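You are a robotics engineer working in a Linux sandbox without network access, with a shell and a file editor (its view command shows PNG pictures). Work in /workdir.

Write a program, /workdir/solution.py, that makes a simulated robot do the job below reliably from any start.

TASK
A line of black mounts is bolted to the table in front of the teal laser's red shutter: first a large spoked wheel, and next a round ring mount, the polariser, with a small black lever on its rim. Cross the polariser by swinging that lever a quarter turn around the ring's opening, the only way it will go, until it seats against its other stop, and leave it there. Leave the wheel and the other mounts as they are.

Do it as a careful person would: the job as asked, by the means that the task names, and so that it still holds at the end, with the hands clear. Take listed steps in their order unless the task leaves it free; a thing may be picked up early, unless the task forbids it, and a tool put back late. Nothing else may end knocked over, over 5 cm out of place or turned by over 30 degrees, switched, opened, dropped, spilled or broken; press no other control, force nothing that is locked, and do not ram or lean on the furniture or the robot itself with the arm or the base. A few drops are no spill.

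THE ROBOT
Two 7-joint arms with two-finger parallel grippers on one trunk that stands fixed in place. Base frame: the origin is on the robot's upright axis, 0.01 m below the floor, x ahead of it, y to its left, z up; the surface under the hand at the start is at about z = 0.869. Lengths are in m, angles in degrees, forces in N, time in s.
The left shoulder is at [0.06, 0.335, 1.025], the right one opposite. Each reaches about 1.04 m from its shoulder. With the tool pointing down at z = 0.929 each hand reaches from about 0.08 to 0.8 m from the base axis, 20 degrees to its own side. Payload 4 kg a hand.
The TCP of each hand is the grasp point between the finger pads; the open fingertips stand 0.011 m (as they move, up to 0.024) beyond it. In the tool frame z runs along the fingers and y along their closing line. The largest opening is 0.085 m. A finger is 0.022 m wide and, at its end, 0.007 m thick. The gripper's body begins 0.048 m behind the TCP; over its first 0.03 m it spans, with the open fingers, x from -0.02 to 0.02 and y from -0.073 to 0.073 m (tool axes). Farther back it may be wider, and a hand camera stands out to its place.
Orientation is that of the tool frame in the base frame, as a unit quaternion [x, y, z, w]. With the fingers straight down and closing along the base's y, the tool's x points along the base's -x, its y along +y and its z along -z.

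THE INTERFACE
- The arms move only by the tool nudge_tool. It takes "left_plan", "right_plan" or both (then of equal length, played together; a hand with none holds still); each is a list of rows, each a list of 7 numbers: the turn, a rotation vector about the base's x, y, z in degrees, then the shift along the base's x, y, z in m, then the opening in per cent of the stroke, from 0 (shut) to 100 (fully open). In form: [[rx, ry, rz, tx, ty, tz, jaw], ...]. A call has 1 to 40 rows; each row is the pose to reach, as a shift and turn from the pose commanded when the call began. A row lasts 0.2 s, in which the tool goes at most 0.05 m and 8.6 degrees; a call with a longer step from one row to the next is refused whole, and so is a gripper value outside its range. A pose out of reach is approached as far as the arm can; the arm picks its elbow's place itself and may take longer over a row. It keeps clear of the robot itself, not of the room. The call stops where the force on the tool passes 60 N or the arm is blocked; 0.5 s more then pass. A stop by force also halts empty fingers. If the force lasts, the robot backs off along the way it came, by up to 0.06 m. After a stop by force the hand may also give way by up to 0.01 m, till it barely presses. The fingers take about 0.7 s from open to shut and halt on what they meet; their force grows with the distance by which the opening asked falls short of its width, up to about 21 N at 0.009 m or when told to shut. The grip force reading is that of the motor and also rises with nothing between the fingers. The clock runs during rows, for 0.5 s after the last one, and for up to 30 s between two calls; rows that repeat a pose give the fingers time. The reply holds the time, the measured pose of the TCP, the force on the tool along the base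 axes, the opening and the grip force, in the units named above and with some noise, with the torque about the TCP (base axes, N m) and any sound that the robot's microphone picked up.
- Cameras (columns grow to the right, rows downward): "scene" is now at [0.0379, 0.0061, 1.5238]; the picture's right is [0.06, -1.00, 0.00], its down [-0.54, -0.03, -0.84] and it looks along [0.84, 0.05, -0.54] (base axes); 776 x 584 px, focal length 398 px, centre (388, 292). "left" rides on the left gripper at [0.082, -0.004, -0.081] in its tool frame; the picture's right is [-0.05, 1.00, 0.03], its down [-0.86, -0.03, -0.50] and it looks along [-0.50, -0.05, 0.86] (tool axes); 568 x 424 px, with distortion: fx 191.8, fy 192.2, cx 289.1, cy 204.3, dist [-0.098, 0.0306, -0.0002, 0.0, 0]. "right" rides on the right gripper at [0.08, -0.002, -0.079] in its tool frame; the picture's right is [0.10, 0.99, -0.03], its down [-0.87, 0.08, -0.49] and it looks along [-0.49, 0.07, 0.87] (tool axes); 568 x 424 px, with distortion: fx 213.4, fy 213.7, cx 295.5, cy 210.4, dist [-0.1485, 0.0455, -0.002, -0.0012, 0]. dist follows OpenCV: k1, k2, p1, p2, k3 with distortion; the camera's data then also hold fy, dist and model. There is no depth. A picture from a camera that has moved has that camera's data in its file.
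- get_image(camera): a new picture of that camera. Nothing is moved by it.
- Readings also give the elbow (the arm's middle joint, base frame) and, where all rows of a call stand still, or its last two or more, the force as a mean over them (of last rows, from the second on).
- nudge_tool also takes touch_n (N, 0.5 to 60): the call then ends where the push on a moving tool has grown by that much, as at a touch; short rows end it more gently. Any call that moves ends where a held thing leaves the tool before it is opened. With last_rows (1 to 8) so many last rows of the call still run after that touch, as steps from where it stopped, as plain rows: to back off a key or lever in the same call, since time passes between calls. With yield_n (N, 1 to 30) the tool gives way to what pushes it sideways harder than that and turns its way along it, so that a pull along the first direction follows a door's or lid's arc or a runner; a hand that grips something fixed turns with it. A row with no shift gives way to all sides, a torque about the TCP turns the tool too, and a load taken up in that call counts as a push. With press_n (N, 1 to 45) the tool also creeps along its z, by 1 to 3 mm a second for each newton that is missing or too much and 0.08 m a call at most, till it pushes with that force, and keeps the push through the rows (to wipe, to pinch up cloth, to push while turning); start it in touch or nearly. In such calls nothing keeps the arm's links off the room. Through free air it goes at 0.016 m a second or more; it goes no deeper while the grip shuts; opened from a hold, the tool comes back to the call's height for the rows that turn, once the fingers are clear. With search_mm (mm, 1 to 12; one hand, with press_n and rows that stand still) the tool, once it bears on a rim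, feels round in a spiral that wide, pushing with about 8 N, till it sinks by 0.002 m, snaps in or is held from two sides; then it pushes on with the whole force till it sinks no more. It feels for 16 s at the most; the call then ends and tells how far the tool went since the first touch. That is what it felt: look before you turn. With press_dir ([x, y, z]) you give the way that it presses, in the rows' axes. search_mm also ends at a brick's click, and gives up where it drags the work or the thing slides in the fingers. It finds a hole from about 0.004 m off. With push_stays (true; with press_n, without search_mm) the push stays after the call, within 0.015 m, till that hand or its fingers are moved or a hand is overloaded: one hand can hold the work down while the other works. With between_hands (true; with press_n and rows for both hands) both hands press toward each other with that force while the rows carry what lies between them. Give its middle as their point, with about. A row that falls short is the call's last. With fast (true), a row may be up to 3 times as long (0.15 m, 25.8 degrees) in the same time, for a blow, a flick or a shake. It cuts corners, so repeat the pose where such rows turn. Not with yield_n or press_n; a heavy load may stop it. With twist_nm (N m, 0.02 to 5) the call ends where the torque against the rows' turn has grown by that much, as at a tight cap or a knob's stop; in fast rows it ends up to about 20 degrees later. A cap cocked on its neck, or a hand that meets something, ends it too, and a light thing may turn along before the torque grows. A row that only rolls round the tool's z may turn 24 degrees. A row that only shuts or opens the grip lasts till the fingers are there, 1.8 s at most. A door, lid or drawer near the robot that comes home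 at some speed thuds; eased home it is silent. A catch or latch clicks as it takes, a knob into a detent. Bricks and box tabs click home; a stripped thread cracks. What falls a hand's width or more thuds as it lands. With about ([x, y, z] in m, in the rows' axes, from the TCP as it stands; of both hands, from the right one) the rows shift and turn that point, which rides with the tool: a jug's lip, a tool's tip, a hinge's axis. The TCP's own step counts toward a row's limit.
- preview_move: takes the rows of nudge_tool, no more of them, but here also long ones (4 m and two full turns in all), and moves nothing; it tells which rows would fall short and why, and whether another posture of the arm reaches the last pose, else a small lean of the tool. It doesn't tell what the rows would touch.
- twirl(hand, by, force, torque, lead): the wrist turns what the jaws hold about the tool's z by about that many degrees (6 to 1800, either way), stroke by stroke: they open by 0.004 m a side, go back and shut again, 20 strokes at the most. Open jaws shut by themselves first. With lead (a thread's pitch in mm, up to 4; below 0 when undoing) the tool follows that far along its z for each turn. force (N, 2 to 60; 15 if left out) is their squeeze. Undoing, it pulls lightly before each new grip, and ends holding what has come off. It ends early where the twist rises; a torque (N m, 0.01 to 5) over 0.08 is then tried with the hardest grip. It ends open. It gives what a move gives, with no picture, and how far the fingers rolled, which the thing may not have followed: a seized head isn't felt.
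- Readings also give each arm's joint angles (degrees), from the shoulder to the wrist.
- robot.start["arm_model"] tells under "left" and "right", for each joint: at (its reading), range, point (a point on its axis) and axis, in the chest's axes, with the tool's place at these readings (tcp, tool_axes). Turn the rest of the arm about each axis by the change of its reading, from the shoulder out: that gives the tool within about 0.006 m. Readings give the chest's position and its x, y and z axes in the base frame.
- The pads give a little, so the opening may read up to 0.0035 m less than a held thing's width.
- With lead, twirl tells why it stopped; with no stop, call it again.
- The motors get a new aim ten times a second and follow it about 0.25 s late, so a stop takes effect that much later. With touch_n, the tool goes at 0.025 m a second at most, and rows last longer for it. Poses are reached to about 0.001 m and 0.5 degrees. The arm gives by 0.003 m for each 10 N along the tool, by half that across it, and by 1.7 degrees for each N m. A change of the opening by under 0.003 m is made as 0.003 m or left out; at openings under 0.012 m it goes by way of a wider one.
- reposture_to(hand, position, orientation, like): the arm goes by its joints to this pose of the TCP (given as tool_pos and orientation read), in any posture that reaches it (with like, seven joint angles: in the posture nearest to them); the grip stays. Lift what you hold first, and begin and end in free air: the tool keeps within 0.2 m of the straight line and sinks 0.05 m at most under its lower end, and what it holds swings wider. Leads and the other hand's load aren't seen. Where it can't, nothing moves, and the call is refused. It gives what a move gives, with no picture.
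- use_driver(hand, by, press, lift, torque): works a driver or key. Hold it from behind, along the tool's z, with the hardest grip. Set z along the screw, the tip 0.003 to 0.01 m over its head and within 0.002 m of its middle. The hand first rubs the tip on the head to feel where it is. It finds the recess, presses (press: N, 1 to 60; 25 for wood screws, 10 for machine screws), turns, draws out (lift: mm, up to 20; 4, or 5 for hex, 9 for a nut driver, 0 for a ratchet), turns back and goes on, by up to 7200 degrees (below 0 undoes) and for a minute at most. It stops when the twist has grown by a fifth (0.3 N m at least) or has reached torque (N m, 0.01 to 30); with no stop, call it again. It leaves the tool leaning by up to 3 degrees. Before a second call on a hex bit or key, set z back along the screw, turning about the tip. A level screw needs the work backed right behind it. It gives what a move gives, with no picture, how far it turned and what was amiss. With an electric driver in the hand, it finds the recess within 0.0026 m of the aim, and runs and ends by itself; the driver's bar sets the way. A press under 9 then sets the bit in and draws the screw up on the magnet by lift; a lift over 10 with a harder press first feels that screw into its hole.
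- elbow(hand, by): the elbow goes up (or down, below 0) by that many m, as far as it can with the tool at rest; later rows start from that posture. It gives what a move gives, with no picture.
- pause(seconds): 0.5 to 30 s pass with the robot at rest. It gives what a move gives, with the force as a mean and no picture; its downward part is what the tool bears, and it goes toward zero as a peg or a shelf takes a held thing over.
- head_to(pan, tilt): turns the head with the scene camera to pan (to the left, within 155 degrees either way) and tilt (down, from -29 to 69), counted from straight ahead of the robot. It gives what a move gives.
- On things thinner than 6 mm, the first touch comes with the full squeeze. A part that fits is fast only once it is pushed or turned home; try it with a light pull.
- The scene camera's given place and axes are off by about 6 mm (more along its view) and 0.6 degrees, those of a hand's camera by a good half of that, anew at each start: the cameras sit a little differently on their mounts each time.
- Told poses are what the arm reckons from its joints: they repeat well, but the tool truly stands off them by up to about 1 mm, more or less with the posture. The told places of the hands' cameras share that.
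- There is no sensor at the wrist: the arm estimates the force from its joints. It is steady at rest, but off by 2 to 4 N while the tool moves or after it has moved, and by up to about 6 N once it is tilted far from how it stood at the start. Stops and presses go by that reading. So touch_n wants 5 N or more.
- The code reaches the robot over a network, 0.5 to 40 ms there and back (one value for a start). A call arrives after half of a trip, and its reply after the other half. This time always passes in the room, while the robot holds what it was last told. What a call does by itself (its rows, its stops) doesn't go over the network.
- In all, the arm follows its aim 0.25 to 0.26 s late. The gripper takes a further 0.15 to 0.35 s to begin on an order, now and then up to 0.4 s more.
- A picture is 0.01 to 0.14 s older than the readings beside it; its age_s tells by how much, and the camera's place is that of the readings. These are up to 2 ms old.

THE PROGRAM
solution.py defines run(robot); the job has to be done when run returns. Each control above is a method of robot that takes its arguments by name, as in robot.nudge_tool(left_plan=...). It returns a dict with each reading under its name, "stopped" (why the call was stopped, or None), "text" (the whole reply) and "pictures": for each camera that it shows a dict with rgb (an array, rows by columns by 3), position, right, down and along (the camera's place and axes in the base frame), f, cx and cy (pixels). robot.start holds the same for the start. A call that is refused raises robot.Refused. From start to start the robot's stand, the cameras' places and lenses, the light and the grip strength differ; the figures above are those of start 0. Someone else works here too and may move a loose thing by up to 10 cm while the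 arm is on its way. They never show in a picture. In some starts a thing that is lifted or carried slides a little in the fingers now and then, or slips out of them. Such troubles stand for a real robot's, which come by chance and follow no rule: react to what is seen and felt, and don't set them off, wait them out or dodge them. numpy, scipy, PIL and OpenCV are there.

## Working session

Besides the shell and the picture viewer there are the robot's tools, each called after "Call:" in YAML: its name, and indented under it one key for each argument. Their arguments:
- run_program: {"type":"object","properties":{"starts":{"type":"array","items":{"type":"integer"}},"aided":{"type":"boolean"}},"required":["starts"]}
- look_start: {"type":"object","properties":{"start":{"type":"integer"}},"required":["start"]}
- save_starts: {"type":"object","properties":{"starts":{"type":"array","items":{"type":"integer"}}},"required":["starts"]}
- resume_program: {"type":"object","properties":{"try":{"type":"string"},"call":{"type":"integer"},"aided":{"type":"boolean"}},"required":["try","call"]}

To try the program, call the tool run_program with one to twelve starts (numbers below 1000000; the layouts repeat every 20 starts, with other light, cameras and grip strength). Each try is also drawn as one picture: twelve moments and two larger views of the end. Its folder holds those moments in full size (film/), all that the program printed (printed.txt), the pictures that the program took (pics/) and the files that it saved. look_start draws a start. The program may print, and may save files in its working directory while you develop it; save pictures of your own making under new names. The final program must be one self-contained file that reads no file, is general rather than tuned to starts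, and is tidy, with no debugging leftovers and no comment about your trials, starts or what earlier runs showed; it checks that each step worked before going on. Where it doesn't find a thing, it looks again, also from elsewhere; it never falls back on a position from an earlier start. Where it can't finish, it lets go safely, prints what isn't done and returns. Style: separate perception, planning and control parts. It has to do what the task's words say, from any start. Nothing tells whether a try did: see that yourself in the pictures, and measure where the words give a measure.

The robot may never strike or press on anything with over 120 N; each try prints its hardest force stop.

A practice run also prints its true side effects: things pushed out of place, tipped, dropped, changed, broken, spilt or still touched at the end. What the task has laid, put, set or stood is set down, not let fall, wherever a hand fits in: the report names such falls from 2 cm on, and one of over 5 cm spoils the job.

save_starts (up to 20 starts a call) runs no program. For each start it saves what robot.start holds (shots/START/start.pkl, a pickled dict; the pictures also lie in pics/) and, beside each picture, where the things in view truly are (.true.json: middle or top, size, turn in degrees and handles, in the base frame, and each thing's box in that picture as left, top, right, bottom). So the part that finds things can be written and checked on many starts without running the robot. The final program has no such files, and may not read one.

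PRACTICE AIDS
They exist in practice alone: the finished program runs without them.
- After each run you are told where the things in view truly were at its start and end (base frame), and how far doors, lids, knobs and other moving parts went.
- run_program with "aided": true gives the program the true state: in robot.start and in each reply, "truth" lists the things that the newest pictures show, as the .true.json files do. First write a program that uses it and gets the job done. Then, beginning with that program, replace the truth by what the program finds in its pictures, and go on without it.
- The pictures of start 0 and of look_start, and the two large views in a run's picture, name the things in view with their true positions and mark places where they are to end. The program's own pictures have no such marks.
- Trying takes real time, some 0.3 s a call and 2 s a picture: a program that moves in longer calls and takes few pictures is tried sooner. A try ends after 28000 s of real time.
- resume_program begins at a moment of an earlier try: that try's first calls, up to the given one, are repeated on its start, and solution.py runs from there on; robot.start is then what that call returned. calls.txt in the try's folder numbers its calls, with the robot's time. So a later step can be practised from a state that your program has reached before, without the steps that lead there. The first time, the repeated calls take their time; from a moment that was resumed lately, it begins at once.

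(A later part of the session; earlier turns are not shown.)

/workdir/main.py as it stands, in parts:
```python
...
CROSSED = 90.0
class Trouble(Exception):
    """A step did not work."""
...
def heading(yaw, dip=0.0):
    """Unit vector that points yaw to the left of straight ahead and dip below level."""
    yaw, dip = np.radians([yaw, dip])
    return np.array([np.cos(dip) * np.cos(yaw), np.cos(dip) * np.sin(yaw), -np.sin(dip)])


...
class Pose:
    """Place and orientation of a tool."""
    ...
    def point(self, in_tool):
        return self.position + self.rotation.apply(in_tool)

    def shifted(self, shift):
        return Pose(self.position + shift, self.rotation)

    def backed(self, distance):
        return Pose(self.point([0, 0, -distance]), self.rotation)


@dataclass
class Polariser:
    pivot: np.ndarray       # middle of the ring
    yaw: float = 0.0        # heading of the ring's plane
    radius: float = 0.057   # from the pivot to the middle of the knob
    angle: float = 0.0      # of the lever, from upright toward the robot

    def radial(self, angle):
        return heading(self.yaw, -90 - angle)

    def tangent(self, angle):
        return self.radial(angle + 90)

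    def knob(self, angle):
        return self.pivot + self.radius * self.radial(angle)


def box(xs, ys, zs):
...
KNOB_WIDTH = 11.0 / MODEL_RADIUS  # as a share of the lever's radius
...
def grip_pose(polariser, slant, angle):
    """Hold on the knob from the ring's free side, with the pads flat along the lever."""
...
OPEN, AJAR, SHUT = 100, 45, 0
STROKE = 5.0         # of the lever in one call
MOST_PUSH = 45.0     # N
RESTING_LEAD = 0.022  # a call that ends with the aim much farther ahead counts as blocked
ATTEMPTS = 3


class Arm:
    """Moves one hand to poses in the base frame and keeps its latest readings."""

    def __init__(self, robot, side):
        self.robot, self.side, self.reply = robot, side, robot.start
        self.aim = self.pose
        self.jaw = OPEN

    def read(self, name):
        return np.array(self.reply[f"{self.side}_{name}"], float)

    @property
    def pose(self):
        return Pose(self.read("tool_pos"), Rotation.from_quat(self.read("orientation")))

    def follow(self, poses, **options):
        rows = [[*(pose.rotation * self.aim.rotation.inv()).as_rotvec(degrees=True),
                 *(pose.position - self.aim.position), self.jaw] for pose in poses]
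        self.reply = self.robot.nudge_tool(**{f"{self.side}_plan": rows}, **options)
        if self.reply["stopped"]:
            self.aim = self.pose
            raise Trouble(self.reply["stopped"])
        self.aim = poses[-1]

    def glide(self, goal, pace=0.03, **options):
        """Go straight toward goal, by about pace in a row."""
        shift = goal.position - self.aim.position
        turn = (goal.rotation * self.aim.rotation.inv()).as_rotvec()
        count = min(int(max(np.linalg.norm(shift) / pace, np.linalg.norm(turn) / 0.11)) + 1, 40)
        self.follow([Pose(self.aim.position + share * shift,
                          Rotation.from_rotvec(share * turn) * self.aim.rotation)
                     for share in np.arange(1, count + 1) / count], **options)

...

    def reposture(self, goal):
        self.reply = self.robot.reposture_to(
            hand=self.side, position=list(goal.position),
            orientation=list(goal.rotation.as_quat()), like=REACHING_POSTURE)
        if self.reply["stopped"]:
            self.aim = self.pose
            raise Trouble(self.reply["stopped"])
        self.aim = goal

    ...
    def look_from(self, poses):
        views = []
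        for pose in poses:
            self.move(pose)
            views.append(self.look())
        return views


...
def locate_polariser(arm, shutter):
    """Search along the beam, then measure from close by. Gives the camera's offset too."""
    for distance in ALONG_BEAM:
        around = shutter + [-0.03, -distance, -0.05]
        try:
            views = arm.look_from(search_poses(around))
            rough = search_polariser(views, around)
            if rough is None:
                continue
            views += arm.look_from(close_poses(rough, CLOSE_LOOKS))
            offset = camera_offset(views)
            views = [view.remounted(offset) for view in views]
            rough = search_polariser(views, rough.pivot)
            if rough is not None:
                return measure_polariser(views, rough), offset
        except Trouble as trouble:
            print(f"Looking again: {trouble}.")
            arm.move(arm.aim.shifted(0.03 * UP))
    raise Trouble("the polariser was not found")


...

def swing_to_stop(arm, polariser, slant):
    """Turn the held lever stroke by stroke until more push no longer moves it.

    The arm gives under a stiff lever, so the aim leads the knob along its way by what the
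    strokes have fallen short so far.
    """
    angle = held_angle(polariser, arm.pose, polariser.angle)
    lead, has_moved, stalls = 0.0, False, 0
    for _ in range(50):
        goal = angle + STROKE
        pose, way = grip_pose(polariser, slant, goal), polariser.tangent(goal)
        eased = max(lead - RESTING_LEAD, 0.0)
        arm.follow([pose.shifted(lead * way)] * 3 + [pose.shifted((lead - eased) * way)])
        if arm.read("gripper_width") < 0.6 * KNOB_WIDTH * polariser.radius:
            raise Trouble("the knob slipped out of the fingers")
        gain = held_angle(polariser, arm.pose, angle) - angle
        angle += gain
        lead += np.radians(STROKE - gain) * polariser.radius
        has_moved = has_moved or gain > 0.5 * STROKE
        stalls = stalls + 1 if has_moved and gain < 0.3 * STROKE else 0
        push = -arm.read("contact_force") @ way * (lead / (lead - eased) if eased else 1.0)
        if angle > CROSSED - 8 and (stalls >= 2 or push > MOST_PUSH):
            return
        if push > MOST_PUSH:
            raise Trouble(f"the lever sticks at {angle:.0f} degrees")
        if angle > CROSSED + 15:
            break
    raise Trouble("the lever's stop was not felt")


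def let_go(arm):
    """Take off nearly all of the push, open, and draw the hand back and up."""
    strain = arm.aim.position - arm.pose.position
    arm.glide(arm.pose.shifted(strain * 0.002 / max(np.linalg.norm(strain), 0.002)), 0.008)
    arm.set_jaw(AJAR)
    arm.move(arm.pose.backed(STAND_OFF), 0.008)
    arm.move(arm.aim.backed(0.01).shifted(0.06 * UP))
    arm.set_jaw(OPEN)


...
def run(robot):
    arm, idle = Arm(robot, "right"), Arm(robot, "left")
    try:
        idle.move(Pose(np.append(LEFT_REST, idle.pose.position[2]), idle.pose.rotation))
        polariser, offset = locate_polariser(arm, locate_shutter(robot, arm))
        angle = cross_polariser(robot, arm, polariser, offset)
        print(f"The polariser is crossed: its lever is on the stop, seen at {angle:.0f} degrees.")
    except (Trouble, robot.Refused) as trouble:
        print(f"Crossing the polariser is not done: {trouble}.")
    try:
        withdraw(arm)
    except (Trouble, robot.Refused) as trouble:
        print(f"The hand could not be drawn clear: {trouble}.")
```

```bash
cd /workdir && python3 - <<'E'
s=open('main.py').read()
def rep(a,b):
    global s
    assert s.count(a)==1,(s.count(a),a)
    s=s.replace(a,b)
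rep('''        return Pose(self.point([0, 0, -distance]), self.rotation)
''','''        return Pose(self.point([0, 0, -distance]), self.rotation)

    def rolled(self, angle):
        return Pose(self.position, self.rotation * Rotation.from_euler("z", angle, degrees=True))

    def way_to(self, goal):
        """The turn (a rotation vector) and the shift that lead to goal."""
        turn = (goal.rotation * self.rotation.inv()).as_rotvec(degrees=True)
        return turn, goal.position - self.position

    def toward(self, goal, share):
        turn, shift = self.way_to(goal)
        return Pose(self.position + share * shift,
                    Rotation.from_rotvec(share * turn, degrees=True) * self.rotation)

    def gap_to(self, goal):
        """About how far any part of the gripper is from its place at goal."""
        turn, shift = np.linalg.norm(self.way_to(goal), axis=1)
        return shift + 0.1 * np.radians(turn)
''')
rep('''    def radial(self, angle):
''','''    @property
    def axis(self):
        """Along the beam, toward the laser."""
        return heading(self.yaw + 90)

    def radial(self, angle):
''')
rep('''        rows = [[*(pose.rotation * self.aim.rotation.inv()).as_rotvec(degrees=True),
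                 *(pose.position - self.aim.position), self.jaw] for pose in poses]
''','''        rows = [[*np.concatenate(self.aim.way_to(pose)), self.jaw] for pose in poses]
''')
a=s.index('        shift = goal.position - self.aim.position\n');b=s.index('    def reposture(')
s=s[:a]+'''        turn, shift = np.linalg.norm(self.aim.way_to(goal), axis=1)
        count = min(int(max(shift / pace, turn / 6.3)) + 1, 40)
        self.follow([self.aim.toward(goal, (row + 1) / count) for row in range(count)], **options)

    def move(self, goal, pace=0.03, slack=0.006, **options):
        """Glide through free air, make up for a miss once, and check the arrival."""
        for _ in range(2):
            self.glide(goal, pace, **options)
            if self.pose.gap_to(goal) < 0.0025:
                return
            self.aim = self.pose
        if self.pose.gap_to(goal) > slack:
            raise Trouble(f"the {self.side} hand fell short of its pose")

'''+s[b:]
rep('''            self.move(pose)
            views''','''            self.move(pose, slack=0.06)
            views''')
a=s.index('def swing_to_stop');b=s.index('def let_go')
s=s[:a]+'''def push_knob(arm, pose, way, lead):
    """One stroke that aims beyond pose by lead along way. Gives the push at its height."""
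    ahead, resting = pose.shifted(lead * way), pose.shifted(min(lead, RESTING_LEAD) * way)
    arm.follow([arm.aim.toward(ahead, 0.5)] + [ahead] * 3 + [resting])
    return -arm.read("contact_force") @ way * max(lead / RESTING_LEAD, 1.0)


def swing_to_stop(arm, polariser, slant):
    """Turn the held lever stroke by stroke until more push no longer moves it.

    The arm gives under a stiff lever, so the aim leads the knob along its way by what the
    strokes have fallen short so far, and leans in as the fingers drift off the knob.
    """
    angle = held_angle(polariser, arm.pose, polariser.angle)
    lead, lean, stalls, stalls_at_stop = 0.0, 0.0, 0, STALLS_FROM_REST
    for _ in range(50):
        goal = angle + STROKE
        pose = grip_pose(polariser, slant, goal).rolled(ROLL_AHEAD).shifted(lean * polariser.axis)
        push = push_knob(arm, pose, polariser.tangent(goal), lead)
        if arm.read("gripper_width") < 0.6 * KNOB_WIDTH * polariser.radius:
            raise Trouble("the knob slipped out of the fingers")
        gain = held_angle(polariser, arm.pose, angle) - angle
        angle += gain
        stalls = stalls + 1 if gain < 0.3 * STROKE else 0
        if gain > 0.5 * STROKE:
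            stalls_at_stop = STALLS_IN_MOTION
        if angle > CROSSED - 8 and (stalls >= stalls_at_stop or push > MOST_PUSH):
            return
        if push > MOST_PUSH:
            raise Trouble(f"the lever sticks at {angle:.0f} degrees")
        if angle > CROSSED + 15:
            break
        _, drift = arm.pose.way_to(grip_pose(polariser, slant, angle))
        lead += np.radians(STROKE - gain) * polariser.radius
        lean = np.clip(lean + 0.3 * drift @ polariser.axis, 0.0, MOST_LEAN)
    raise Trouble("the lever's stop was not felt")


'''+s[b:]
rep('''STROKE = 5.0         # of the lever in one call
MOST_PUSH = 45.0     # N
RESTING_LEAD = 0.022  # a call that ends with the aim much farther ahead counts as blocked
''','''STROKE = 5.0          # of the lever in one call
ROLL_AHEAD = -2.0     # of the hand on the knob, so that the pads' twist helps the swing
MOST_PUSH = 45.0      # N
MOST_LEAN = 0.006
RESTING_LEAD = 0.022  # a call that ends with the aim much farther ahead counts as blocked
STALLS_IN_MOTION = 2  # strokes without headway that tell of the stop
STALLS_FROM_REST = 7  # the same where the push still has to build up
''')
rep('''        except Trouble as trouble:
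            print(f"Letting go''','''        except (Trouble, robot.Refused) as trouble:
            print(f"Letting go''')
open('main.py','w').write(s)
E
cat > inject3.py <<'E'


# ---- fault injection
_swing, _held, _slant = swing_to_stop, held_angle, choose_slant
STATE = dict(cuts=CUTS)
def held_angle(p, pose, near):
    a = _held(p, pose, near)
    if STATE['cuts'] and a > STATE['cuts'][0]:
        STATE['cuts'].pop(0)
        raise Trouble('injected at %.0f' % a)
    return a
def choose_slant(p, start): return min(_slant(p, start), SLANT)
def swing_to_stop(arm, p, slant):
    print('swing from', p.angle, 'slant', slant, 'width', arm.read('gripper_width'))
    f = arm.follow
    def follow(poses, **k):
        f(poses, **k)
        a = _held(p, arm.pose, _held(p, arm.pose, 45))
        print('%.0f/%.0fN/%.0f' % (a, -arm.read('contact_force') @ p.tangent(a), 1000 * arm.pose.rotation.inv().apply(p.knob(a) - arm.pose.position)[2]), end=' ')
    arm.follow = follow
    try: _swing(arm, p, slant)
    finally:
        del arm.follow; print()
E
(cat main.py; echo "CUTS=[87]; SLANT=62"; cat inject3.py) > solution.py
```

```text
(no output)
```

Call:
run_program:
  starts: [0,105,108]
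  aided: true

```text
start 0: the program ran to its end; ended at 136 s after 81 calls; force stops 0; side effects: none; picture: runs/018_start0/film.png
truly, at the start (base frame, m): polariser lever middle [0.88, -0.051, 0.973], turned to 0.0 degrees (shut 0.0, open 90.0); long steel post middle [0.616, 0.123, 0.919], turned -81.0 degrees; short steel post middle [0.663, 0.154, 0.907], turned -124.0 degrees; laser safety glasses middle [0.66, 0.31, 0.892], turned -59.0 degrees; blue glass filter middle [0.62, 0.005, 0.898], turned -144.0 degrees; red glass filter middle [0.647, 0.025, 0.898], turned -144.0 degrees; grey glass filter middle [0.674, 0.044, 0.898], turned -144.0 degrees; filter rack middle [0.652, 0.028, 0.881], turned -144.0 degrees; beam viewing card middle [0.543, -0.163, 0.869], turned -35.0 degrees
truly, at the end (base frame, m): polariser lever middle [0.871, -0.051, 0.964], turned to 90.0 degrees (shut 0.0, open 90.0); post holder thumbscrew middle [0.713, -0.124, 0.916], turned to 0.0 degrees (shut 0.0, open 360.0); flip beam block middle [0.949, -0.32, 0.946], turned to 90.0 degrees (shut 0.0, open 90.0); hex key middle [0.666, -0.271, 0.871], turned 5.0 degrees; red glass filter middle [0.647, 0.025, 0.898], turned -144.0 degrees; grey glass filter middle [0.674, 0.044, 0.898], turned -144.0 degrees; filter wheel middle [0.882, 0.121, 0.991], turned to 0.0 degrees (shut 0.0, open 270.0); blue glass filter middle [0.62, 0.005, 0.898], turned -144.0 degrees; filter rack middle [0.652, 0.028, 0.881], turned -144.0 degrees; beam viewing card middle [0.543, -0.163, 0.869], turned -35.0 degrees; lint-free wipe middle [1.033, -0.02, 0.869], its own corners [[0.934, 0.018, 0.869], [0.934, 0.018, 0.87], [1.125, 0.033, 0.87], [1.125, 0.033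, 0.869]], 52% lying open; long steel post middle [0.616, 0.123, 0.919], turned -81.0 degrees; laser safety glasses middle [0.66, 0.31, 0.892], turned -59.0 degrees; short steel post middle [0.663, 0.154, 0.907], turned -124.0 degrees; power meter middle [0.686, -0.467, 0.909], turned -90.0 degrees; sensor lead middle [0.842, -0.497, 0.898]
truly, parts that move: polariser lever turns from 0 (shut) to 90 (open) degrees: 0 at the start, 0 to 90 on the way, 90 at the end; post holder thumbscrew turns from 0 (shut) to 360 (open) degrees: 0 at the start, 0 to 0 on the way, 0 at the end; meter on key slides from 0 (shut) to 1 (open) mm: -0 at the start, -0 to -0 on the way, -0 at the end; meter zero key slides from 0 (shut) to 1 (open) mm: -0 at the start, -0 to -0 on the way, -0 at the end; flip beam block turns from 0 (shut) to 90 (open) degrees: 90 at the start, 90 to 90 on the way, 90 at the end; filter wheel turns from 0 (shut) to 270 (open) degrees: 0 at the start, 0 to 0 on the way, 0 at the end; beam shutter turns from 0 (shut) to 70 (open) degrees: -0 at the start, -0 to -0 on the way, -0 at the end
swing from 0.0 slant 62 width 0.0112
-1/11N/12 -0/23N/12 4/24N/13 9/25N/13 13/25N/14 18/25N/14 21/24N/14 26/24N/15 30/22N/15 33/22N/16 37/23N/16 41/23N/16 45/23N/17 48/24N/17 52/23N/17 56/23N/17 59/21N/18 63/21N/18 66/20N/18 69/21N/17 74/20N/17 79/21N/15 84/20N/12 87/20N/10 
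Letting go to look again: injected at 87.
swing from 88.0 slant 62 width 0.0115
88/4N/12 88/8N/12 88/12N/12 88/17N/12 88/22N/12 88/24N/12 91/22N/11 91/22N/9 92/22N/7 
The polariser is crossed: its lever is on the stop, seen at 92 degrees.

start 105: the program ran to its end; ended at 126 s after 75 calls; force stops 0; side effects: none; picture: runs/018_start105/film.png
truly, at the start (base frame, m): polariser lever middle [0.986, 0.005, 0.953], turned to 0.0 degrees (shut 0.0, open 90.0)
truly, at the end (base frame, m): polariser lever middle [0.977, 0.005, 0.944], turned to 90.0 degrees (shut 0.0, open 90.0); post holder thumbscrew middle [0.817, -0.063, 0.897], turned to 0.0 degrees (shut 0.0, open 360.0); hex key middle [0.81, -0.223, 0.852], turned 21.0 degrees; flip beam block middle [1.046, -0.266, 0.926], turned to 90.0 degrees (shut 0.0, open 90.0); beam viewing card middle [0.733, -0.153, 0.85], turned -143.0 degrees; blue glass filter middle [0.762, 0.073, 0.879], turned -54.0 degrees; filter wheel middle [0.994, 0.175, 0.971], turned to 0.0 degrees (shut 0.0, open 270.0); red glass filter middle [0.742, 0.1, 0.879], turned -54.0 degrees; short steel post middle [0.786, 0.157, 0.887], turned -106.0 degrees; filter rack middle [0.739, 0.104, 0.862], turned -54.0 degrees; grey glass filter middle [0.723, 0.127, 0.879], turned -54.0 degrees; lint-free wipe middle [1.14, 0.03, 0.85], its own corners [[1.043, 0.072, 0.849], [1.043, 0.071, 0.85], [1.233, 0.08, 0.85], [1.233, 0.08, 0.849]], 52% lying open; power meter middle [0.779, -0.404, 0.89], turned -92.0 degrees; long steel post middle [0.752, 0.225, 0.899], turned -35.0 degrees; sensor lead middle [0.923, -0.444, 0.879]; screw dish middle [1.224, -0.185, 0.869], turned -41.0 degrees
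truly, parts that move: polariser lever turns from 0 (shut) to 90 (open) degrees: 0 at the start, 0 to 90 on the way, 90 at the end; meter on key slides from 0 (shut) to 1 (open) mm: -0 at the start, -0 to -0 on the way, -0 at the end; post holder thumbscrew turns from 0 (shut) to 360 (open) degrees: 0 at the start, 0 to 0 on the way, 0 at the end; meter zero key slides from 0 (shut) to 1 (open) mm: -0 at the start, -0 to -0 on the way, -0 at the end; flip beam block turns from 0 (shut) to 90 (open) degrees: 90 at the start, 90 to 90 on the way, 90 at the end; filter wheel turns from 0 (shut) to 270 (open) degrees: 0 at the start, 0 to 0 on the way, 0 at the end; beam shutter turns from 0 (shut) to 70 (open) degrees: -0 at the start, -0 to -0 on the way, -0 at the end; laser power knob turns from 0 (shut) to 270 (open) degrees: 135 at the start, 135 to 135 on the way, 135 at the end
swing from -1.0 slant 47 width 0.0108
1/6N/13 4/12N/13 8/14N/13 12/15N/13 17/18N/13 22/19N/13 27/17N/13 32/16N/12 36/17N/12 41/16N/12 46/14N/13 51/13N/12 56/11N/13 61/10N/13 65/10N/13 70/9N/13 74/9N/13 79/10N/13 84/10N/12 88/10N/12 
Letting go to look again: injected at 88.
swing from 91.0 slant 60 width 0.0113
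90/6N/13 91/10N/12 91/14N/13 91/17N/13 91/21N/13 91/23N/13 91/22N/13 
The polariser is crossed: its lever is on the stop, seen at 91 degrees.

start 108: the program ran to its end; ended at 132 s after 76 calls; force stops 0; side effects: none; picture: runs/018_start108/film.png
truly, at the start (base frame, m): polariser lever middle [0.922, 0.069, 1.071], turned to 0.0 degrees (shut 0.0, open 90.0); grey glass filter middle [0.634, 0.152, 0.987], turned -35.0 degrees; long steel post middle [0.614, 0.312, 1.01], turned -24.0 degrees; red glass filter middle [0.664, 0.131, 0.987], turned -35.0 degrees; filter rack middle [0.659, 0.134, 0.968], turned -35.0 degrees; beam viewing card middle [0.673, -0.116, 0.955], turned -79.0 degrees; laser safety glasses middle [0.597, 0.45, 0.981], turned -80.0 degrees; blue glass filter middle [0.695, 0.11, 0.987], turned -35.0 degrees; short steel post middle [0.713, 0.232, 0.997], turned -49.0 degrees
truly, at the end (base frame, m): polariser lever middle [0.912, 0.068, 1.061], turned to 90.0 degrees (shut 0.0, open 90.0); post holder thumbscrew middle [0.746, -0.037, 1.008], turned to 0.0 degrees (shut 0.0, open 360.0); blue glass filter middle [0.695, 0.11, 0.987], turned -35.0 degrees; beam viewing card middle [0.673, -0.116, 0.955], turned -79.0 degrees; laser safety glasses middle [0.597, 0.45, 0.981], turned -80.0 degrees; flip beam block middle [1.037, -0.221, 1.041], turned to 90.0 degrees (shut 0.0, open 90.0); filter wheel middle [0.9, 0.26, 1.091], turned to 0.0 degrees (shut 0.0, open 270.0); red glass filter middle [0.664, 0.131, 0.987], turned -35.0 degrees; hex key middle [0.761, -0.234, 0.957], turned -8.0 degrees; filter rack middle [0.659, 0.134, 0.968], turned -35.0 degrees; long steel post middle [0.614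, 0.312, 1.01], turned -24.0 degrees; grey glass filter middle [0.634, 0.152, 0.987], turned -35.0 degrees; short steel post middle [0.713, 0.232, 0.997], turned -49.0 degrees; lint-free wipe middle [1.088, 0.125, 0.955], its own corners [[0.973, 0.153, 0.955], [0.973, 0.153, 0.955], [1.182, 0.197, 0.955], [1.182, 0.197, 0.955]], 52% lying open; power meter middle [0.766, -0.422, 1.0], turned -83.0 degrees
truly, parts that move: polariser lever turns from 0 (shut) to 90 (open) degrees: 0 at the start, 0 to 90 on the way, 90 at the end; post holder thumbscrew turns from 0 (shut) to 360 (open) degrees: 0 at the start, 0 to 0 on the way, 0 at the end; meter on key slides from 0 (shut) to 2 (open) mm: -0 at the start, -0 to -0 on the way, -0 at the end; meter zero key slides from 0 (shut) to 2 (open) mm: -0 at the start, -0 to -0 on the way, -0 at the end; filter wheel turns from 0 (shut) to 270 (open) degrees: 0 at the start, 0 to 0 on the way, 0 at the end; flip beam block turns from 0 (shut) to 90 (open) degrees: 90 at the start, 90 to 90 on the way, 90 at the end; beam shutter turns from 0 (shut) to 70 (open) degrees: -0 at the start, -0 to -0 on the way, -0 at the end
swing from 0.0 slant 47 width 0.0122
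0/8N/13 2/16N/13 5/20N/13 9/23N/14 14/25N/14 18/23N/14 23/22N/14 28/23N/14 33/20N/15 38/19N/15 43/17N/15 48/16N/15 52/16N/15 57/15N/15 62/14N/16 67/13N/16 72/13N/16 77/13N/16 82/14N/16 87/14N/16 
Letting go to look again: injected at 87.
swing from 89.0 slant 62 width 0.013
90/6N/12 90/9N/12 90/14N/12 90/16N/12 90/22N/12 90/23N/11 90/23N/11 90/22N/11 
The polariser is crossed: its lever is on the stop, seen at 91 degrees.
```

```bash
cd /workdir && (cat main.py; echo "CUTS=[]; SLANT=44"; cat inject3.py) > solution.py
```

```text
(no output)
```

Call:
run_program:
  starts: [0,100]
  aided: true

```text
start 0: the program ran to its end; ended at 99 s after 59 calls; force stops 0; side effects: none; picture: runs/019_start0/film.png
truly, at the start (base frame, m): polariser lever middle [0.88, -0.051, 0.973], turned to 0.0 degrees (shut 0.0, open 90.0); long steel post middle [0.616, 0.123, 0.919], turned -81.0 degrees; short steel post middle [0.663, 0.154, 0.907], turned -124.0 degrees; laser safety glasses middle [0.66, 0.31, 0.892], turned -59.0 degrees; blue glass filter middle [0.62, 0.005, 0.898], turned -144.0 degrees; red glass filter middle [0.647, 0.025, 0.898], turned -144.0 degrees; grey glass filter middle [0.674, 0.044, 0.898], turned -144.0 degrees; filter rack middle [0.652, 0.028, 0.881], turned -144.0 degrees; beam viewing card middle [0.543, -0.163, 0.869], turned -35.0 degrees
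truly, at the end (base frame, m): polariser lever middle [0.871, -0.051, 0.964], turned to 90.0 degrees (shut 0.0, open 90.0); post holder thumbscrew middle [0.713, -0.124, 0.916], turned to 0.0 degrees (shut 0.0, open 360.0); flip beam block middle [0.949, -0.32, 0.946], turned to 90.0 degrees (shut 0.0, open 90.0); hex key middle [0.666, -0.271, 0.871], turned 5.0 degrees; red glass filter middle [0.647, 0.025, 0.898], turned -144.0 degrees; grey glass filter middle [0.674, 0.044, 0.898], turned -144.0 degrees; filter wheel middle [0.882, 0.121, 0.991], turned to 0.0 degrees (shut 0.0, open 270.0); blue glass filter middle [0.62, 0.005, 0.898], turned -144.0 degrees; filter rack middle [0.652, 0.028, 0.881], turned -144.0 degrees; beam viewing card middle [0.543, -0.163, 0.869], turned -35.0 degrees; lint-free wipe middle [1.033, -0.02, 0.869], its own corners [[0.934, 0.018, 0.869], [0.934, 0.018, 0.87], [1.125, 0.033, 0.87], [1.125, 0.033, 0.869]], 52% lying open; long steel post middle [0.616, 0.123, 0.919], turned -81.0 degrees; laser safety glasses middle [0.66, 0.31, 0.892], turned -59.0 degrees; short steel post middle [0.663, 0.154, 0.907], turned -124.0 degrees; power meter middle [0.686, -0.467, 0.909], turned -90.0 degrees; sensor lead middle [0.842, -0.497, 0.898]
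truly, parts that move: polariser lever turns from 0 (shut) to 90 (open) degrees: 0 at the start, 0 to 90 on the way, 90 at the end; post holder thumbscrew turns from 0 (shut) to 360 (open) degrees: 0 at the start, 0 to 0 on the way, 0 at the end; meter on key slides from 0 (shut) to 1 (open) mm: -0 at the start, -0 to -0 on the way, -0 at the end; meter zero key slides from 0 (shut) to 1 (open) mm: -0 at the start, -0 to -0 on the way, -0 at the end; flip beam block turns from 0 (shut) to 90 (open) degrees: 90 at the start, 90 to 90 on the way, 90 at the end; filter wheel turns from 0 (shut) to 270 (open) degrees: 0 at the start, 0 to 0 on the way, 0 at the end; beam shutter turns from 0 (shut) to 70 (open) degrees: -0 at the start, -0 to -0 on the way, -0 at the end; laser power knob turns from 0 (shut) to 270 (open) degrees: 135 at the start, 135 to 135 on the way, 135 at the end
swing from 0.0 slant 44 width 0.0108
-1/8N/13 -1/21N/13 0/24N/16 4/25N/17 8/25N/18 12/26N/19 16/25N/19 19/26N/20 24/24N/20 27/24N/21 30/25N/21 35/21N/22 38/21N/22 42/20N/23 45/18N/23 49/16N/24 52/15N/24 56/16N/24 60/16N/24 66/15N/24 74/17N/20 81/19N/16 84/21N/11 86/20N/8 90/19N/7 91/19N/4 91/19N/3 
The polariser is crossed: its lever is on the stop, seen at 92 degrees.

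start 100: the program ran to its end; ended at 97 s after 57 calls; force stops 0; side effects: none; picture: runs/019_start100/film.png
truly, at the start (base frame, m): polariser lever middle [0.88, -0.051, 0.973], turned to 0.0 degrees (shut 0.0, open 90.0); long steel post middle [0.616, 0.123, 0.919], turned -81.0 degrees; beam viewing card middle [0.543, -0.163, 0.869], turned -35.0 degrees; short steel post middle [0.663, 0.154, 0.907], turned -124.0 degrees; laser safety glasses middle [0.66, 0.31, 0.892], turned -59.0 degrees; blue glass filter middle [0.62, 0.005, 0.898], turned -144.0 degrees; red glass filter middle [0.647, 0.025, 0.898], turned -144.0 degrees; grey glass filter middle [0.674, 0.044, 0.898], turned -144.0 degrees; post holder thumbscrew middle [0.713, -0.124, 0.916], turned to 0.0 degrees (shut 0.0, open 360.0); filter rack middle [0.652, 0.028, 0.881], turned -144.0 degrees; hex key middle [0.666, -0.271, 0.871], turned 5.0 degrees
truly, at the end (base frame, m): polariser lever middle [0.871, -0.051, 0.964], turned to 90.0 degrees (shut 0.0, open 90.0); post holder thumbscrew middle [0.713, -0.124, 0.916], turned to 0.0 degrees (shut 0.0, open 360.0); flip beam block middle [0.949, -0.32, 0.946], turned to 90.0 degrees (shut 0.0, open 90.0); hex key middle [0.666, -0.271, 0.871], turned 5.0 degrees; red glass filter middle [0.647, 0.025, 0.898], turned -144.0 degrees; grey glass filter middle [0.674, 0.044, 0.898], turned -144.0 degrees; filter wheel middle [0.882, 0.121, 0.991], turned to 0.0 degrees (shut 0.0, open 270.0); blue glass filter middle [0.62, 0.005, 0.898], turned -144.0 degrees; filter rack middle [0.652, 0.028, 0.881], turned -144.0 degrees; beam viewing card middle [0.543, -0.163, 0.869], turned -35.0 degrees; lint-free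 wipe middle [1.033, -0.02, 0.869], its own corners [[0.934, 0.018, 0.869], [0.934, 0.018, 0.87], [1.125, 0.033, 0.87], [1.125, 0.033, 0.869]], 52% lying open; long steel post middle [0.616, 0.123, 0.919], turned -81.0 degrees; laser safety glasses middle [0.66, 0.31, 0.892], turned -59.0 degrees; short steel post middle [0.663, 0.154, 0.907], turned -124.0 degrees; power meter middle [0.686, -0.467, 0.909], turned -90.0 degrees; sensor lead middle [0.842, -0.497, 0.898]
truly, parts that move: polariser lever turns from 0 (shut) to 90 (open) degrees: 0 at the start, 0 to 90 on the way, 90 at the end; post holder thumbscrew turns from 0 (shut) to 360 (open) degrees: 0 at the start, 0 to 0 on the way, 0 at the end; meter on key slides from 0 (shut) to 1 (open) mm: -0 at the start, -0 to -0 on the way, -0 at the end; meter zero key slides from 0 (shut) to 1 (open) mm: -0 at the start, -0 to -0 on the way, -0 at the end; flip beam block turns from 0 (shut) to 90 (open) degrees: 90 at the start, 90 to 90 on the way, 90 at the end; filter wheel turns from 0 (shut) to 270 (open) degrees: 0 at the start, 0 to 0 on the way, 0 at the end; beam shutter turns from 0 (shut) to 70 (open) degrees: -0 at the start, -0 to -0 on the way, -0 at the end
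swing from 1.0 slant 44 width 0.0107
2/13N/12 3/24N/12 6/25N/13 11/26N/13 15/25N/14 19/25N/14 23/25N/15 27/25N/16 30/25N/16 34/24N/17 38/23N/18 42/23N/18 45/22N/19 49/22N/19 52/22N/20 56/20N/20 60/21N/20 64/22N/21 68/22N/21 74/20N/21 81/20N/20 89/25N/20 91/31N/19 91/33N/19 91/33N/19 
The polariser is crossed: its lever is on the stop, seen at 92 degrees.
```

```bash
cd /workdir && python3 - <<'E'
s=open('main.py').read()
s=s.replace("MOST_LEAN = 0.006","MOST_LEAN = 0.012")
s=s.replace("np.clip(lean + 0.3 * drift @ polariser.axis, 0.0, MOST_LEAN)","np.clip(0.8 * lean + 0.8 * drift @ polariser.axis, -MOST_LEAN, MOST_LEAN)")
s=s.replace("strokes have fallen short so far, and leans in as the fingers drift off the knob.","strokes have fallen short so far, and leans against any drift of the fingers along the beam.")
open('main.py','w').write(s)
E
(cat main.py; echo "CUTS=[]; SLANT=44"; cat inject3.py) > solution.py
```

```text
(no output)
```

Call:
run_program:
  starts: [0]
  aided: true

```text
start 0: the program ran to its end; ended at 100 s after 60 calls; force stops 0; side effects: none; picture: runs/020_start0/film.png
truly, at the start (base frame, m): polariser lever middle [0.88, -0.051, 0.973], turned to 0.0 degrees (shut 0.0, open 90.0); long steel post middle [0.616, 0.123, 0.919], turned -81.0 degrees; short steel post middle [0.663, 0.154, 0.907], turned -124.0 degrees; laser safety glasses middle [0.66, 0.31, 0.892], turned -59.0 degrees; blue glass filter middle [0.62, 0.005, 0.898], turned -144.0 degrees; red glass filter middle [0.647, 0.025, 0.898], turned -144.0 degrees; grey glass filter middle [0.674, 0.044, 0.898], turned -144.0 degrees; filter rack middle [0.652, 0.028, 0.881], turned -144.0 degrees; beam viewing card middle [0.543, -0.163,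 0.869], turned -35.0 degrees
truly, at the end (base frame, m): polariser lever middle [0.871, -0.051, 0.964], turned to 90.0 degrees (shut 0.0, open 90.0); post holder thumbscrew middle [0.713, -0.124, 0.916], turned to 0.0 degrees (shut 0.0, open 360.0); flip beam block middle [0.949, -0.32, 0.946], turned to 90.0 degrees (shut 0.0, open 90.0); hex key middle [0.666, -0.271, 0.871], turned 5.0 degrees; red glass filter middle [0.647, 0.025, 0.898], turned -144.0 degrees; grey glass filter middle [0.674, 0.044, 0.898], turned -144.0 degrees; filter wheel middle [0.882, 0.121, 0.991], turned to 0.0 degrees (shut 0.0, open 270.0); blue glass filter middle [0.62, 0.005, 0.898], turned -144.0 degrees; filter rack middle [0.652, 0.028, 0.881], turned -144.0 degrees; beam viewing card middle [0.543, -0.163, 0.869], turned -35.0 degrees; lint-free wipe middle [1.033, -0.02, 0.869], its own corners [[0.934, 0.018, 0.869], [0.934, 0.018, 0.87], [1.125, 0.033, 0.87], [1.125, 0.033, 0.869]], 52% lying open; long steel post middle [0.616, 0.123, 0.919], turned -81.0 degrees; laser safety glasses middle [0.66, 0.31, 0.892], turned -59.0 degrees; short steel post middle [0.663, 0.154, 0.907], turned -124.0 degrees; power meter middle [0.686, -0.467, 0.909], turned -90.0 degrees; sensor lead middle [0.842, -0.497, 0.898]
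truly, parts that move: polariser lever turns from 0 (shut) to 90 (open) degrees: 0 at the start, 0 to 90 on the way, 90 at the end; post holder thumbscrew turns from 0 (shut) to 360 (open) degrees: 0 at the start, 0 to 0 on the way, 0 at the end; meter on key slides from 0 (shut) to 1 (open) mm: -0 at the start, -0 to -0 on the way, -0 at the end; meter zero key slides from 0 (shut) to 1 (open) mm: -0 at the start, -0 to -0 on the way, -0 at the end; flip beam block turns from 0 (shut) to 90 (open) degrees: 90 at the start, 90 to 90 on the way, 90 at the end; filter wheel turns from 0 (shut) to 270 (open) degrees: 0 at the start, 0 to 0 on the way, 0 at the end; beam shutter turns from 0 (shut) to 70 (open) degrees: -0 at the start, -0 to -0 on the way, -0 at the end; laser power knob turns from 0 (shut) to 270 (open) degrees: 135 at the start, 135 to 135 on the way, 135 at the end
swing from 0.0 slant 44 width 0.0108
-1/8N/14 -1/19N/14 1/25N/15 5/25N/16 8/26N/17 12/25N/17 15/24N/18 19/24N/18 23/25N/19 26/24N/19 30/25N/20 34/23N/20 38/20N/21 41/20N/21 44/19N/21 48/16N/22 51/17N/22 55/17N/22 59/16N/22 65/15N/20 72/16N/16 76/19N/12 80/19N/12 84/18N/11 89/17N/9 91/19N/9 92/19N/7 92/18N/7 
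The polariser is crossed: its lever is on the stop, seen at 92 degrees.
```

```bash
cd /workdir && cp main.py solution.py && python3 -m pyflakes solution.py 2>&1 | head; awk 'length>100' solution.py; sed -n '/-- control/,$p' solution.py
```

```text
python3.13: No module named pyflakes
# ------------------------------------------------------------------------------ control

OPEN, AJAR, SHUT = 100, 45, 0
STROKE = 5.0          # of the lever in one call
ROLL_AHEAD = -2.0     # of the hand on the knob, so that the pads' twist helps the swing
MOST_PUSH = 45.0      # N
MOST_LEAN = 0.012
RESTING_LEAD = 0.022  # a call that ends with the aim much farther ahead counts as blocked
STALLS_IN_MOTION = 2  # strokes without headway that tell of the stop
STALLS_FROM_REST = 7  # the same where the push still has to build up
ATTEMPTS = 3


class Arm:
    """Moves one hand to poses in the base frame and keeps its latest readings."""

    def __init__(self, robot, side):
        self.robot, self.side, self.reply = robot, side, robot.start
        self.aim = self.pose
        self.jaw = OPEN

    def read(self, name):
        return np.array(self.reply[f"{self.side}_{name}"], float)

    @property
    def pose(self):
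        return Pose(self.read("tool_pos"), Rotation.from_quat(self.read("orientation")))

    def follow(self, poses, **options):
        rows = [[*np.concatenate(self.aim.way_to(pose)), self.jaw] for pose in poses]
        self.reply = self.robot.nudge_tool(**{f"{self.side}_plan": rows}, **options)
        if self.reply["stopped"]:
            self.aim = self.pose
            raise Trouble(self.reply["stopped"])
        self.aim = poses[-1]

    def glide(self, goal, pace=0.03, **options):
        """Go straight toward goal, by about pace in a row."""
        turn, shift = np.linalg.norm(self.aim.way_to(goal), axis=1)
        count = min(int(max(shift / pace, turn / 6.3)) + 1, 40)
        self.follow([self.aim.toward(goal, (row + 1) / count) for row in range(count)], **options)

    def move(self, goal, pace=0.03, slack=0.006, **options):
        """Glide through free air, make up for a miss once, and check the arrival."""
        for _ in range(2):
            self.glide(goal, pace, **options)
            if self.pose.gap_to(goal) < 0.0025:
                return
            self.aim = self.pose
        if self.pose.gap_to(goal) > slack:
            raise Trouble(f"the {self.side} hand fell short of its pose")

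    def reposture(self, goal):
        self.reply = self.robot.reposture_to(
            hand=self.side, position=list(goal.position),
            orientation=list(goal.rotation.as_quat()), like=REACHING_POSTURE)
        if self.reply["stopped"]:
            self.aim = self.pose
            raise Trouble(self.reply["stopped"])
        self.aim = goal

    def raise_elbow(self):
        """As far as it will go: a high elbow leaves the wrist room to roll."""
        with suppress(self.robot.Refused):
            self.reply = self.robot.elbow(hand=self.side, by=0.15)

    def set_jaw(self, jaw):
        self.jaw = jaw
        self.follow([self.aim])

    def look(self):
        return View(self.robot.get_image(camera=self.side)["pictures"][self.side], self.pose)

    def look_from(self, poses):
        views = []
        for pose in poses:
            self.move(pose, slack=0.06)
            views.append(self.look())
        return views


def locate_shutter(robot, arm):
    """Look with the head and the hand, from several places if need be."""
    height = arm.pose.position[2]
    for place, yaw, pan in SURVEYS:
        try:
            arm.reposture(Pose(np.append(place, height), attitude(yaw, 10)))
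        except robot.Refused:
            continue
        robot.head_to(pan=pan, tilt=32)
        scene = View(robot.get_image(camera="scene")["pictures"]["scene"])
        shutter = find_shutter(scene, arm.look())
        if shutter is not None and height - 0.35 < shutter[2] < height:
            return shutter
    raise Trouble("the laser's shutter was not found")


def locate_polariser(arm, shutter):
    """Search along the beam, then measure from close by. Gives the camera's offset too."""
    for distance in ALONG_BEAM:
        around = shutter + [-0.03, -distance, -0.05]
        try:
            views = arm.look_from(search_poses(around))
            rough = search_polariser(views, around)
            if rough is None:
                continue
            views += arm.look_from(close_poses(rough, CLOSE_LOOKS))
            offset = camera_offset(views)
            views = [view.remounted(offset) for view in views]
            rough = search_polariser(views, rough.pivot)
            if rough is not None:
                return measure_polariser(views, rough), offset
        except Trouble as trouble:
            print(f"Looking again: {trouble}.")
            arm.move(arm.aim.shifted(0.03 * UP))
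    raise Trouble("the polariser was not found")


def take_knob(arm, polariser, slant):
    grip = grip_pose(polariser, slant, np.clip(polariser.angle, 0, CROSSED))
    before = grip.backed(STAND_OFF)
    arm.jaw = AJAR
    arm.move(before.shifted((polariser.knob(0)[2] + 0.02 - before.position[2]) * UP))
    arm.raise_elbow()
    arm.move(before, 0.015)
    arm.move(grip, 0.005, touch_n=10)
    arm.set_jaw(SHUT)
    if not 0.7 < arm.read("gripper_width") / (KNOB_WIDTH * polariser.radius) < 1.5:
        raise Trouble("the fingers did not close on the knob")


def push_knob(arm, pose, way, lead):
    """One stroke that aims beyond pose by lead along way. Gives the push at its height."""
    ahead, resting = pose.shifted(lead * way), pose.shifted(min(lead, RESTING_LEAD) * way)
    arm.follow([arm.aim.toward(ahead, 0.5)] + [ahead] * 3 + [resting])
    return -arm.read("contact_force") @ way * max(lead / RESTING_LEAD, 1.0)


def swing_to_stop(arm, polariser, slant):
    """Turn the held lever stroke by stroke until more push no longer moves it.

    The arm gives under a stiff lever, so the aim leads the knob along its way by what the
    strokes have fallen short so far, and leans against any drift of the fingers along the beam.
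    """
    angle = held_angle(polariser, arm.pose, polariser.angle)
    lead, lean, stalls, stalls_at_stop = 0.0, 0.0, 0, STALLS_FROM_REST
    for _ in range(50):
        goal = angle + STROKE
        pose = grip_pose(polariser, slant, goal).rolled(ROLL_AHEAD).shifted(lean * polariser.axis)
        push = push_knob(arm, pose, polariser.tangent(goal), lead)
        if arm.read("gripper_width") < 0.6 * KNOB_WIDTH * polariser.radius:
            raise Trouble("the knob slipped out of the fingers")
        gain = held_angle(polariser, arm.pose, angle) - angle
        angle += gain
        stalls = stalls + 1 if gain < 0.3 * STROKE else 0
        if gain > 0.5 * STROKE:
            stalls_at_stop = STALLS_IN_MOTION
        if angle > CROSSED - 8 and (stalls >= stalls_at_stop or push > MOST_PUSH):
            return
        if push > MOST_PUSH:
            raise Trouble(f"the lever sticks at {angle:.0f} degrees")
        if angle > CROSSED + 15:
            break
        _, drift = arm.pose.way_to(grip_pose(polariser, slant, angle))
        lead += np.radians(STROKE - gain) * polariser.radius
        lean = np.clip(0.8 * lean + 0.8 * drift @ polariser.axis, -MOST_LEAN, MOST_LEAN)
    raise Trouble("the lever's stop was not felt")


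def let_go(arm):
    """Take off nearly all of the push, open, and draw the hand back and up."""
    strain = arm.aim.position - arm.pose.position
    arm.glide(arm.pose.shifted(strain * 0.002 / max(np.linalg.norm(strain), 0.002)), 0.008)
    arm.set_jaw(AJAR)
    arm.move(arm.pose.backed(STAND_OFF), 0.008)
    arm.move(arm.aim.backed(0.01).shifted(0.06 * UP))
    arm.set_jaw(OPEN)


def cross_polariser(robot, arm, polariser, offset):
    """Swing the lever until its stop has been felt and it is seen to stay there."""
    for _ in range(ATTEMPTS):
        slant = choose_slant(polariser, robot.start)
        try:
            take_knob(arm, polariser, slant)
            swing_to_stop(arm, polariser, slant)
            polariser, seated = replace(polariser, angle=CROSSED), True
        except (Trouble, robot.Refused) as trouble:
            print(f"Letting go to look again: {trouble}.")
            seated = False
        let_go(arm)
        views = arm.look_from(close_poses(polariser, CLOSE_LOOKS))
        polariser = measure_polariser([view.remounted(offset) for view in views], polariser)
        if seated and polariser.angle > CROSSED - 6:
            return polariser.angle
    raise Trouble(f"the lever stands at {polariser.angle:.0f} degrees and may not be seated")


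def withdraw(arm):
    if arm.jaw != OPEN:
        let_go(arm)
    arm.move(arm.aim.backed(0.05).shifted(0.06 * UP))


def run(robot):
    arm, idle = Arm(robot, "right"), Arm(robot, "left")
    try:
        idle.move(Pose(np.append(LEFT_REST, idle.pose.position[2]), idle.pose.rotation))
        polariser, offset = locate_polariser(arm, locate_shutter(robot, arm))
        angle = cross_polariser(robot, arm, polariser, offset)
        print(f"The polariser is crossed: its lever is on the stop, seen at {angle:.0f} degrees.")
    except (Trouble, robot.Refused) as trouble:
        print(f"Crossing the polariser is not done: {trouble}.")
    try:
        withdraw(arm)
    except (Trouble, robot.Refused) as trouble:
        print(f"The hand could not be drawn clear: {trouble}.")
```

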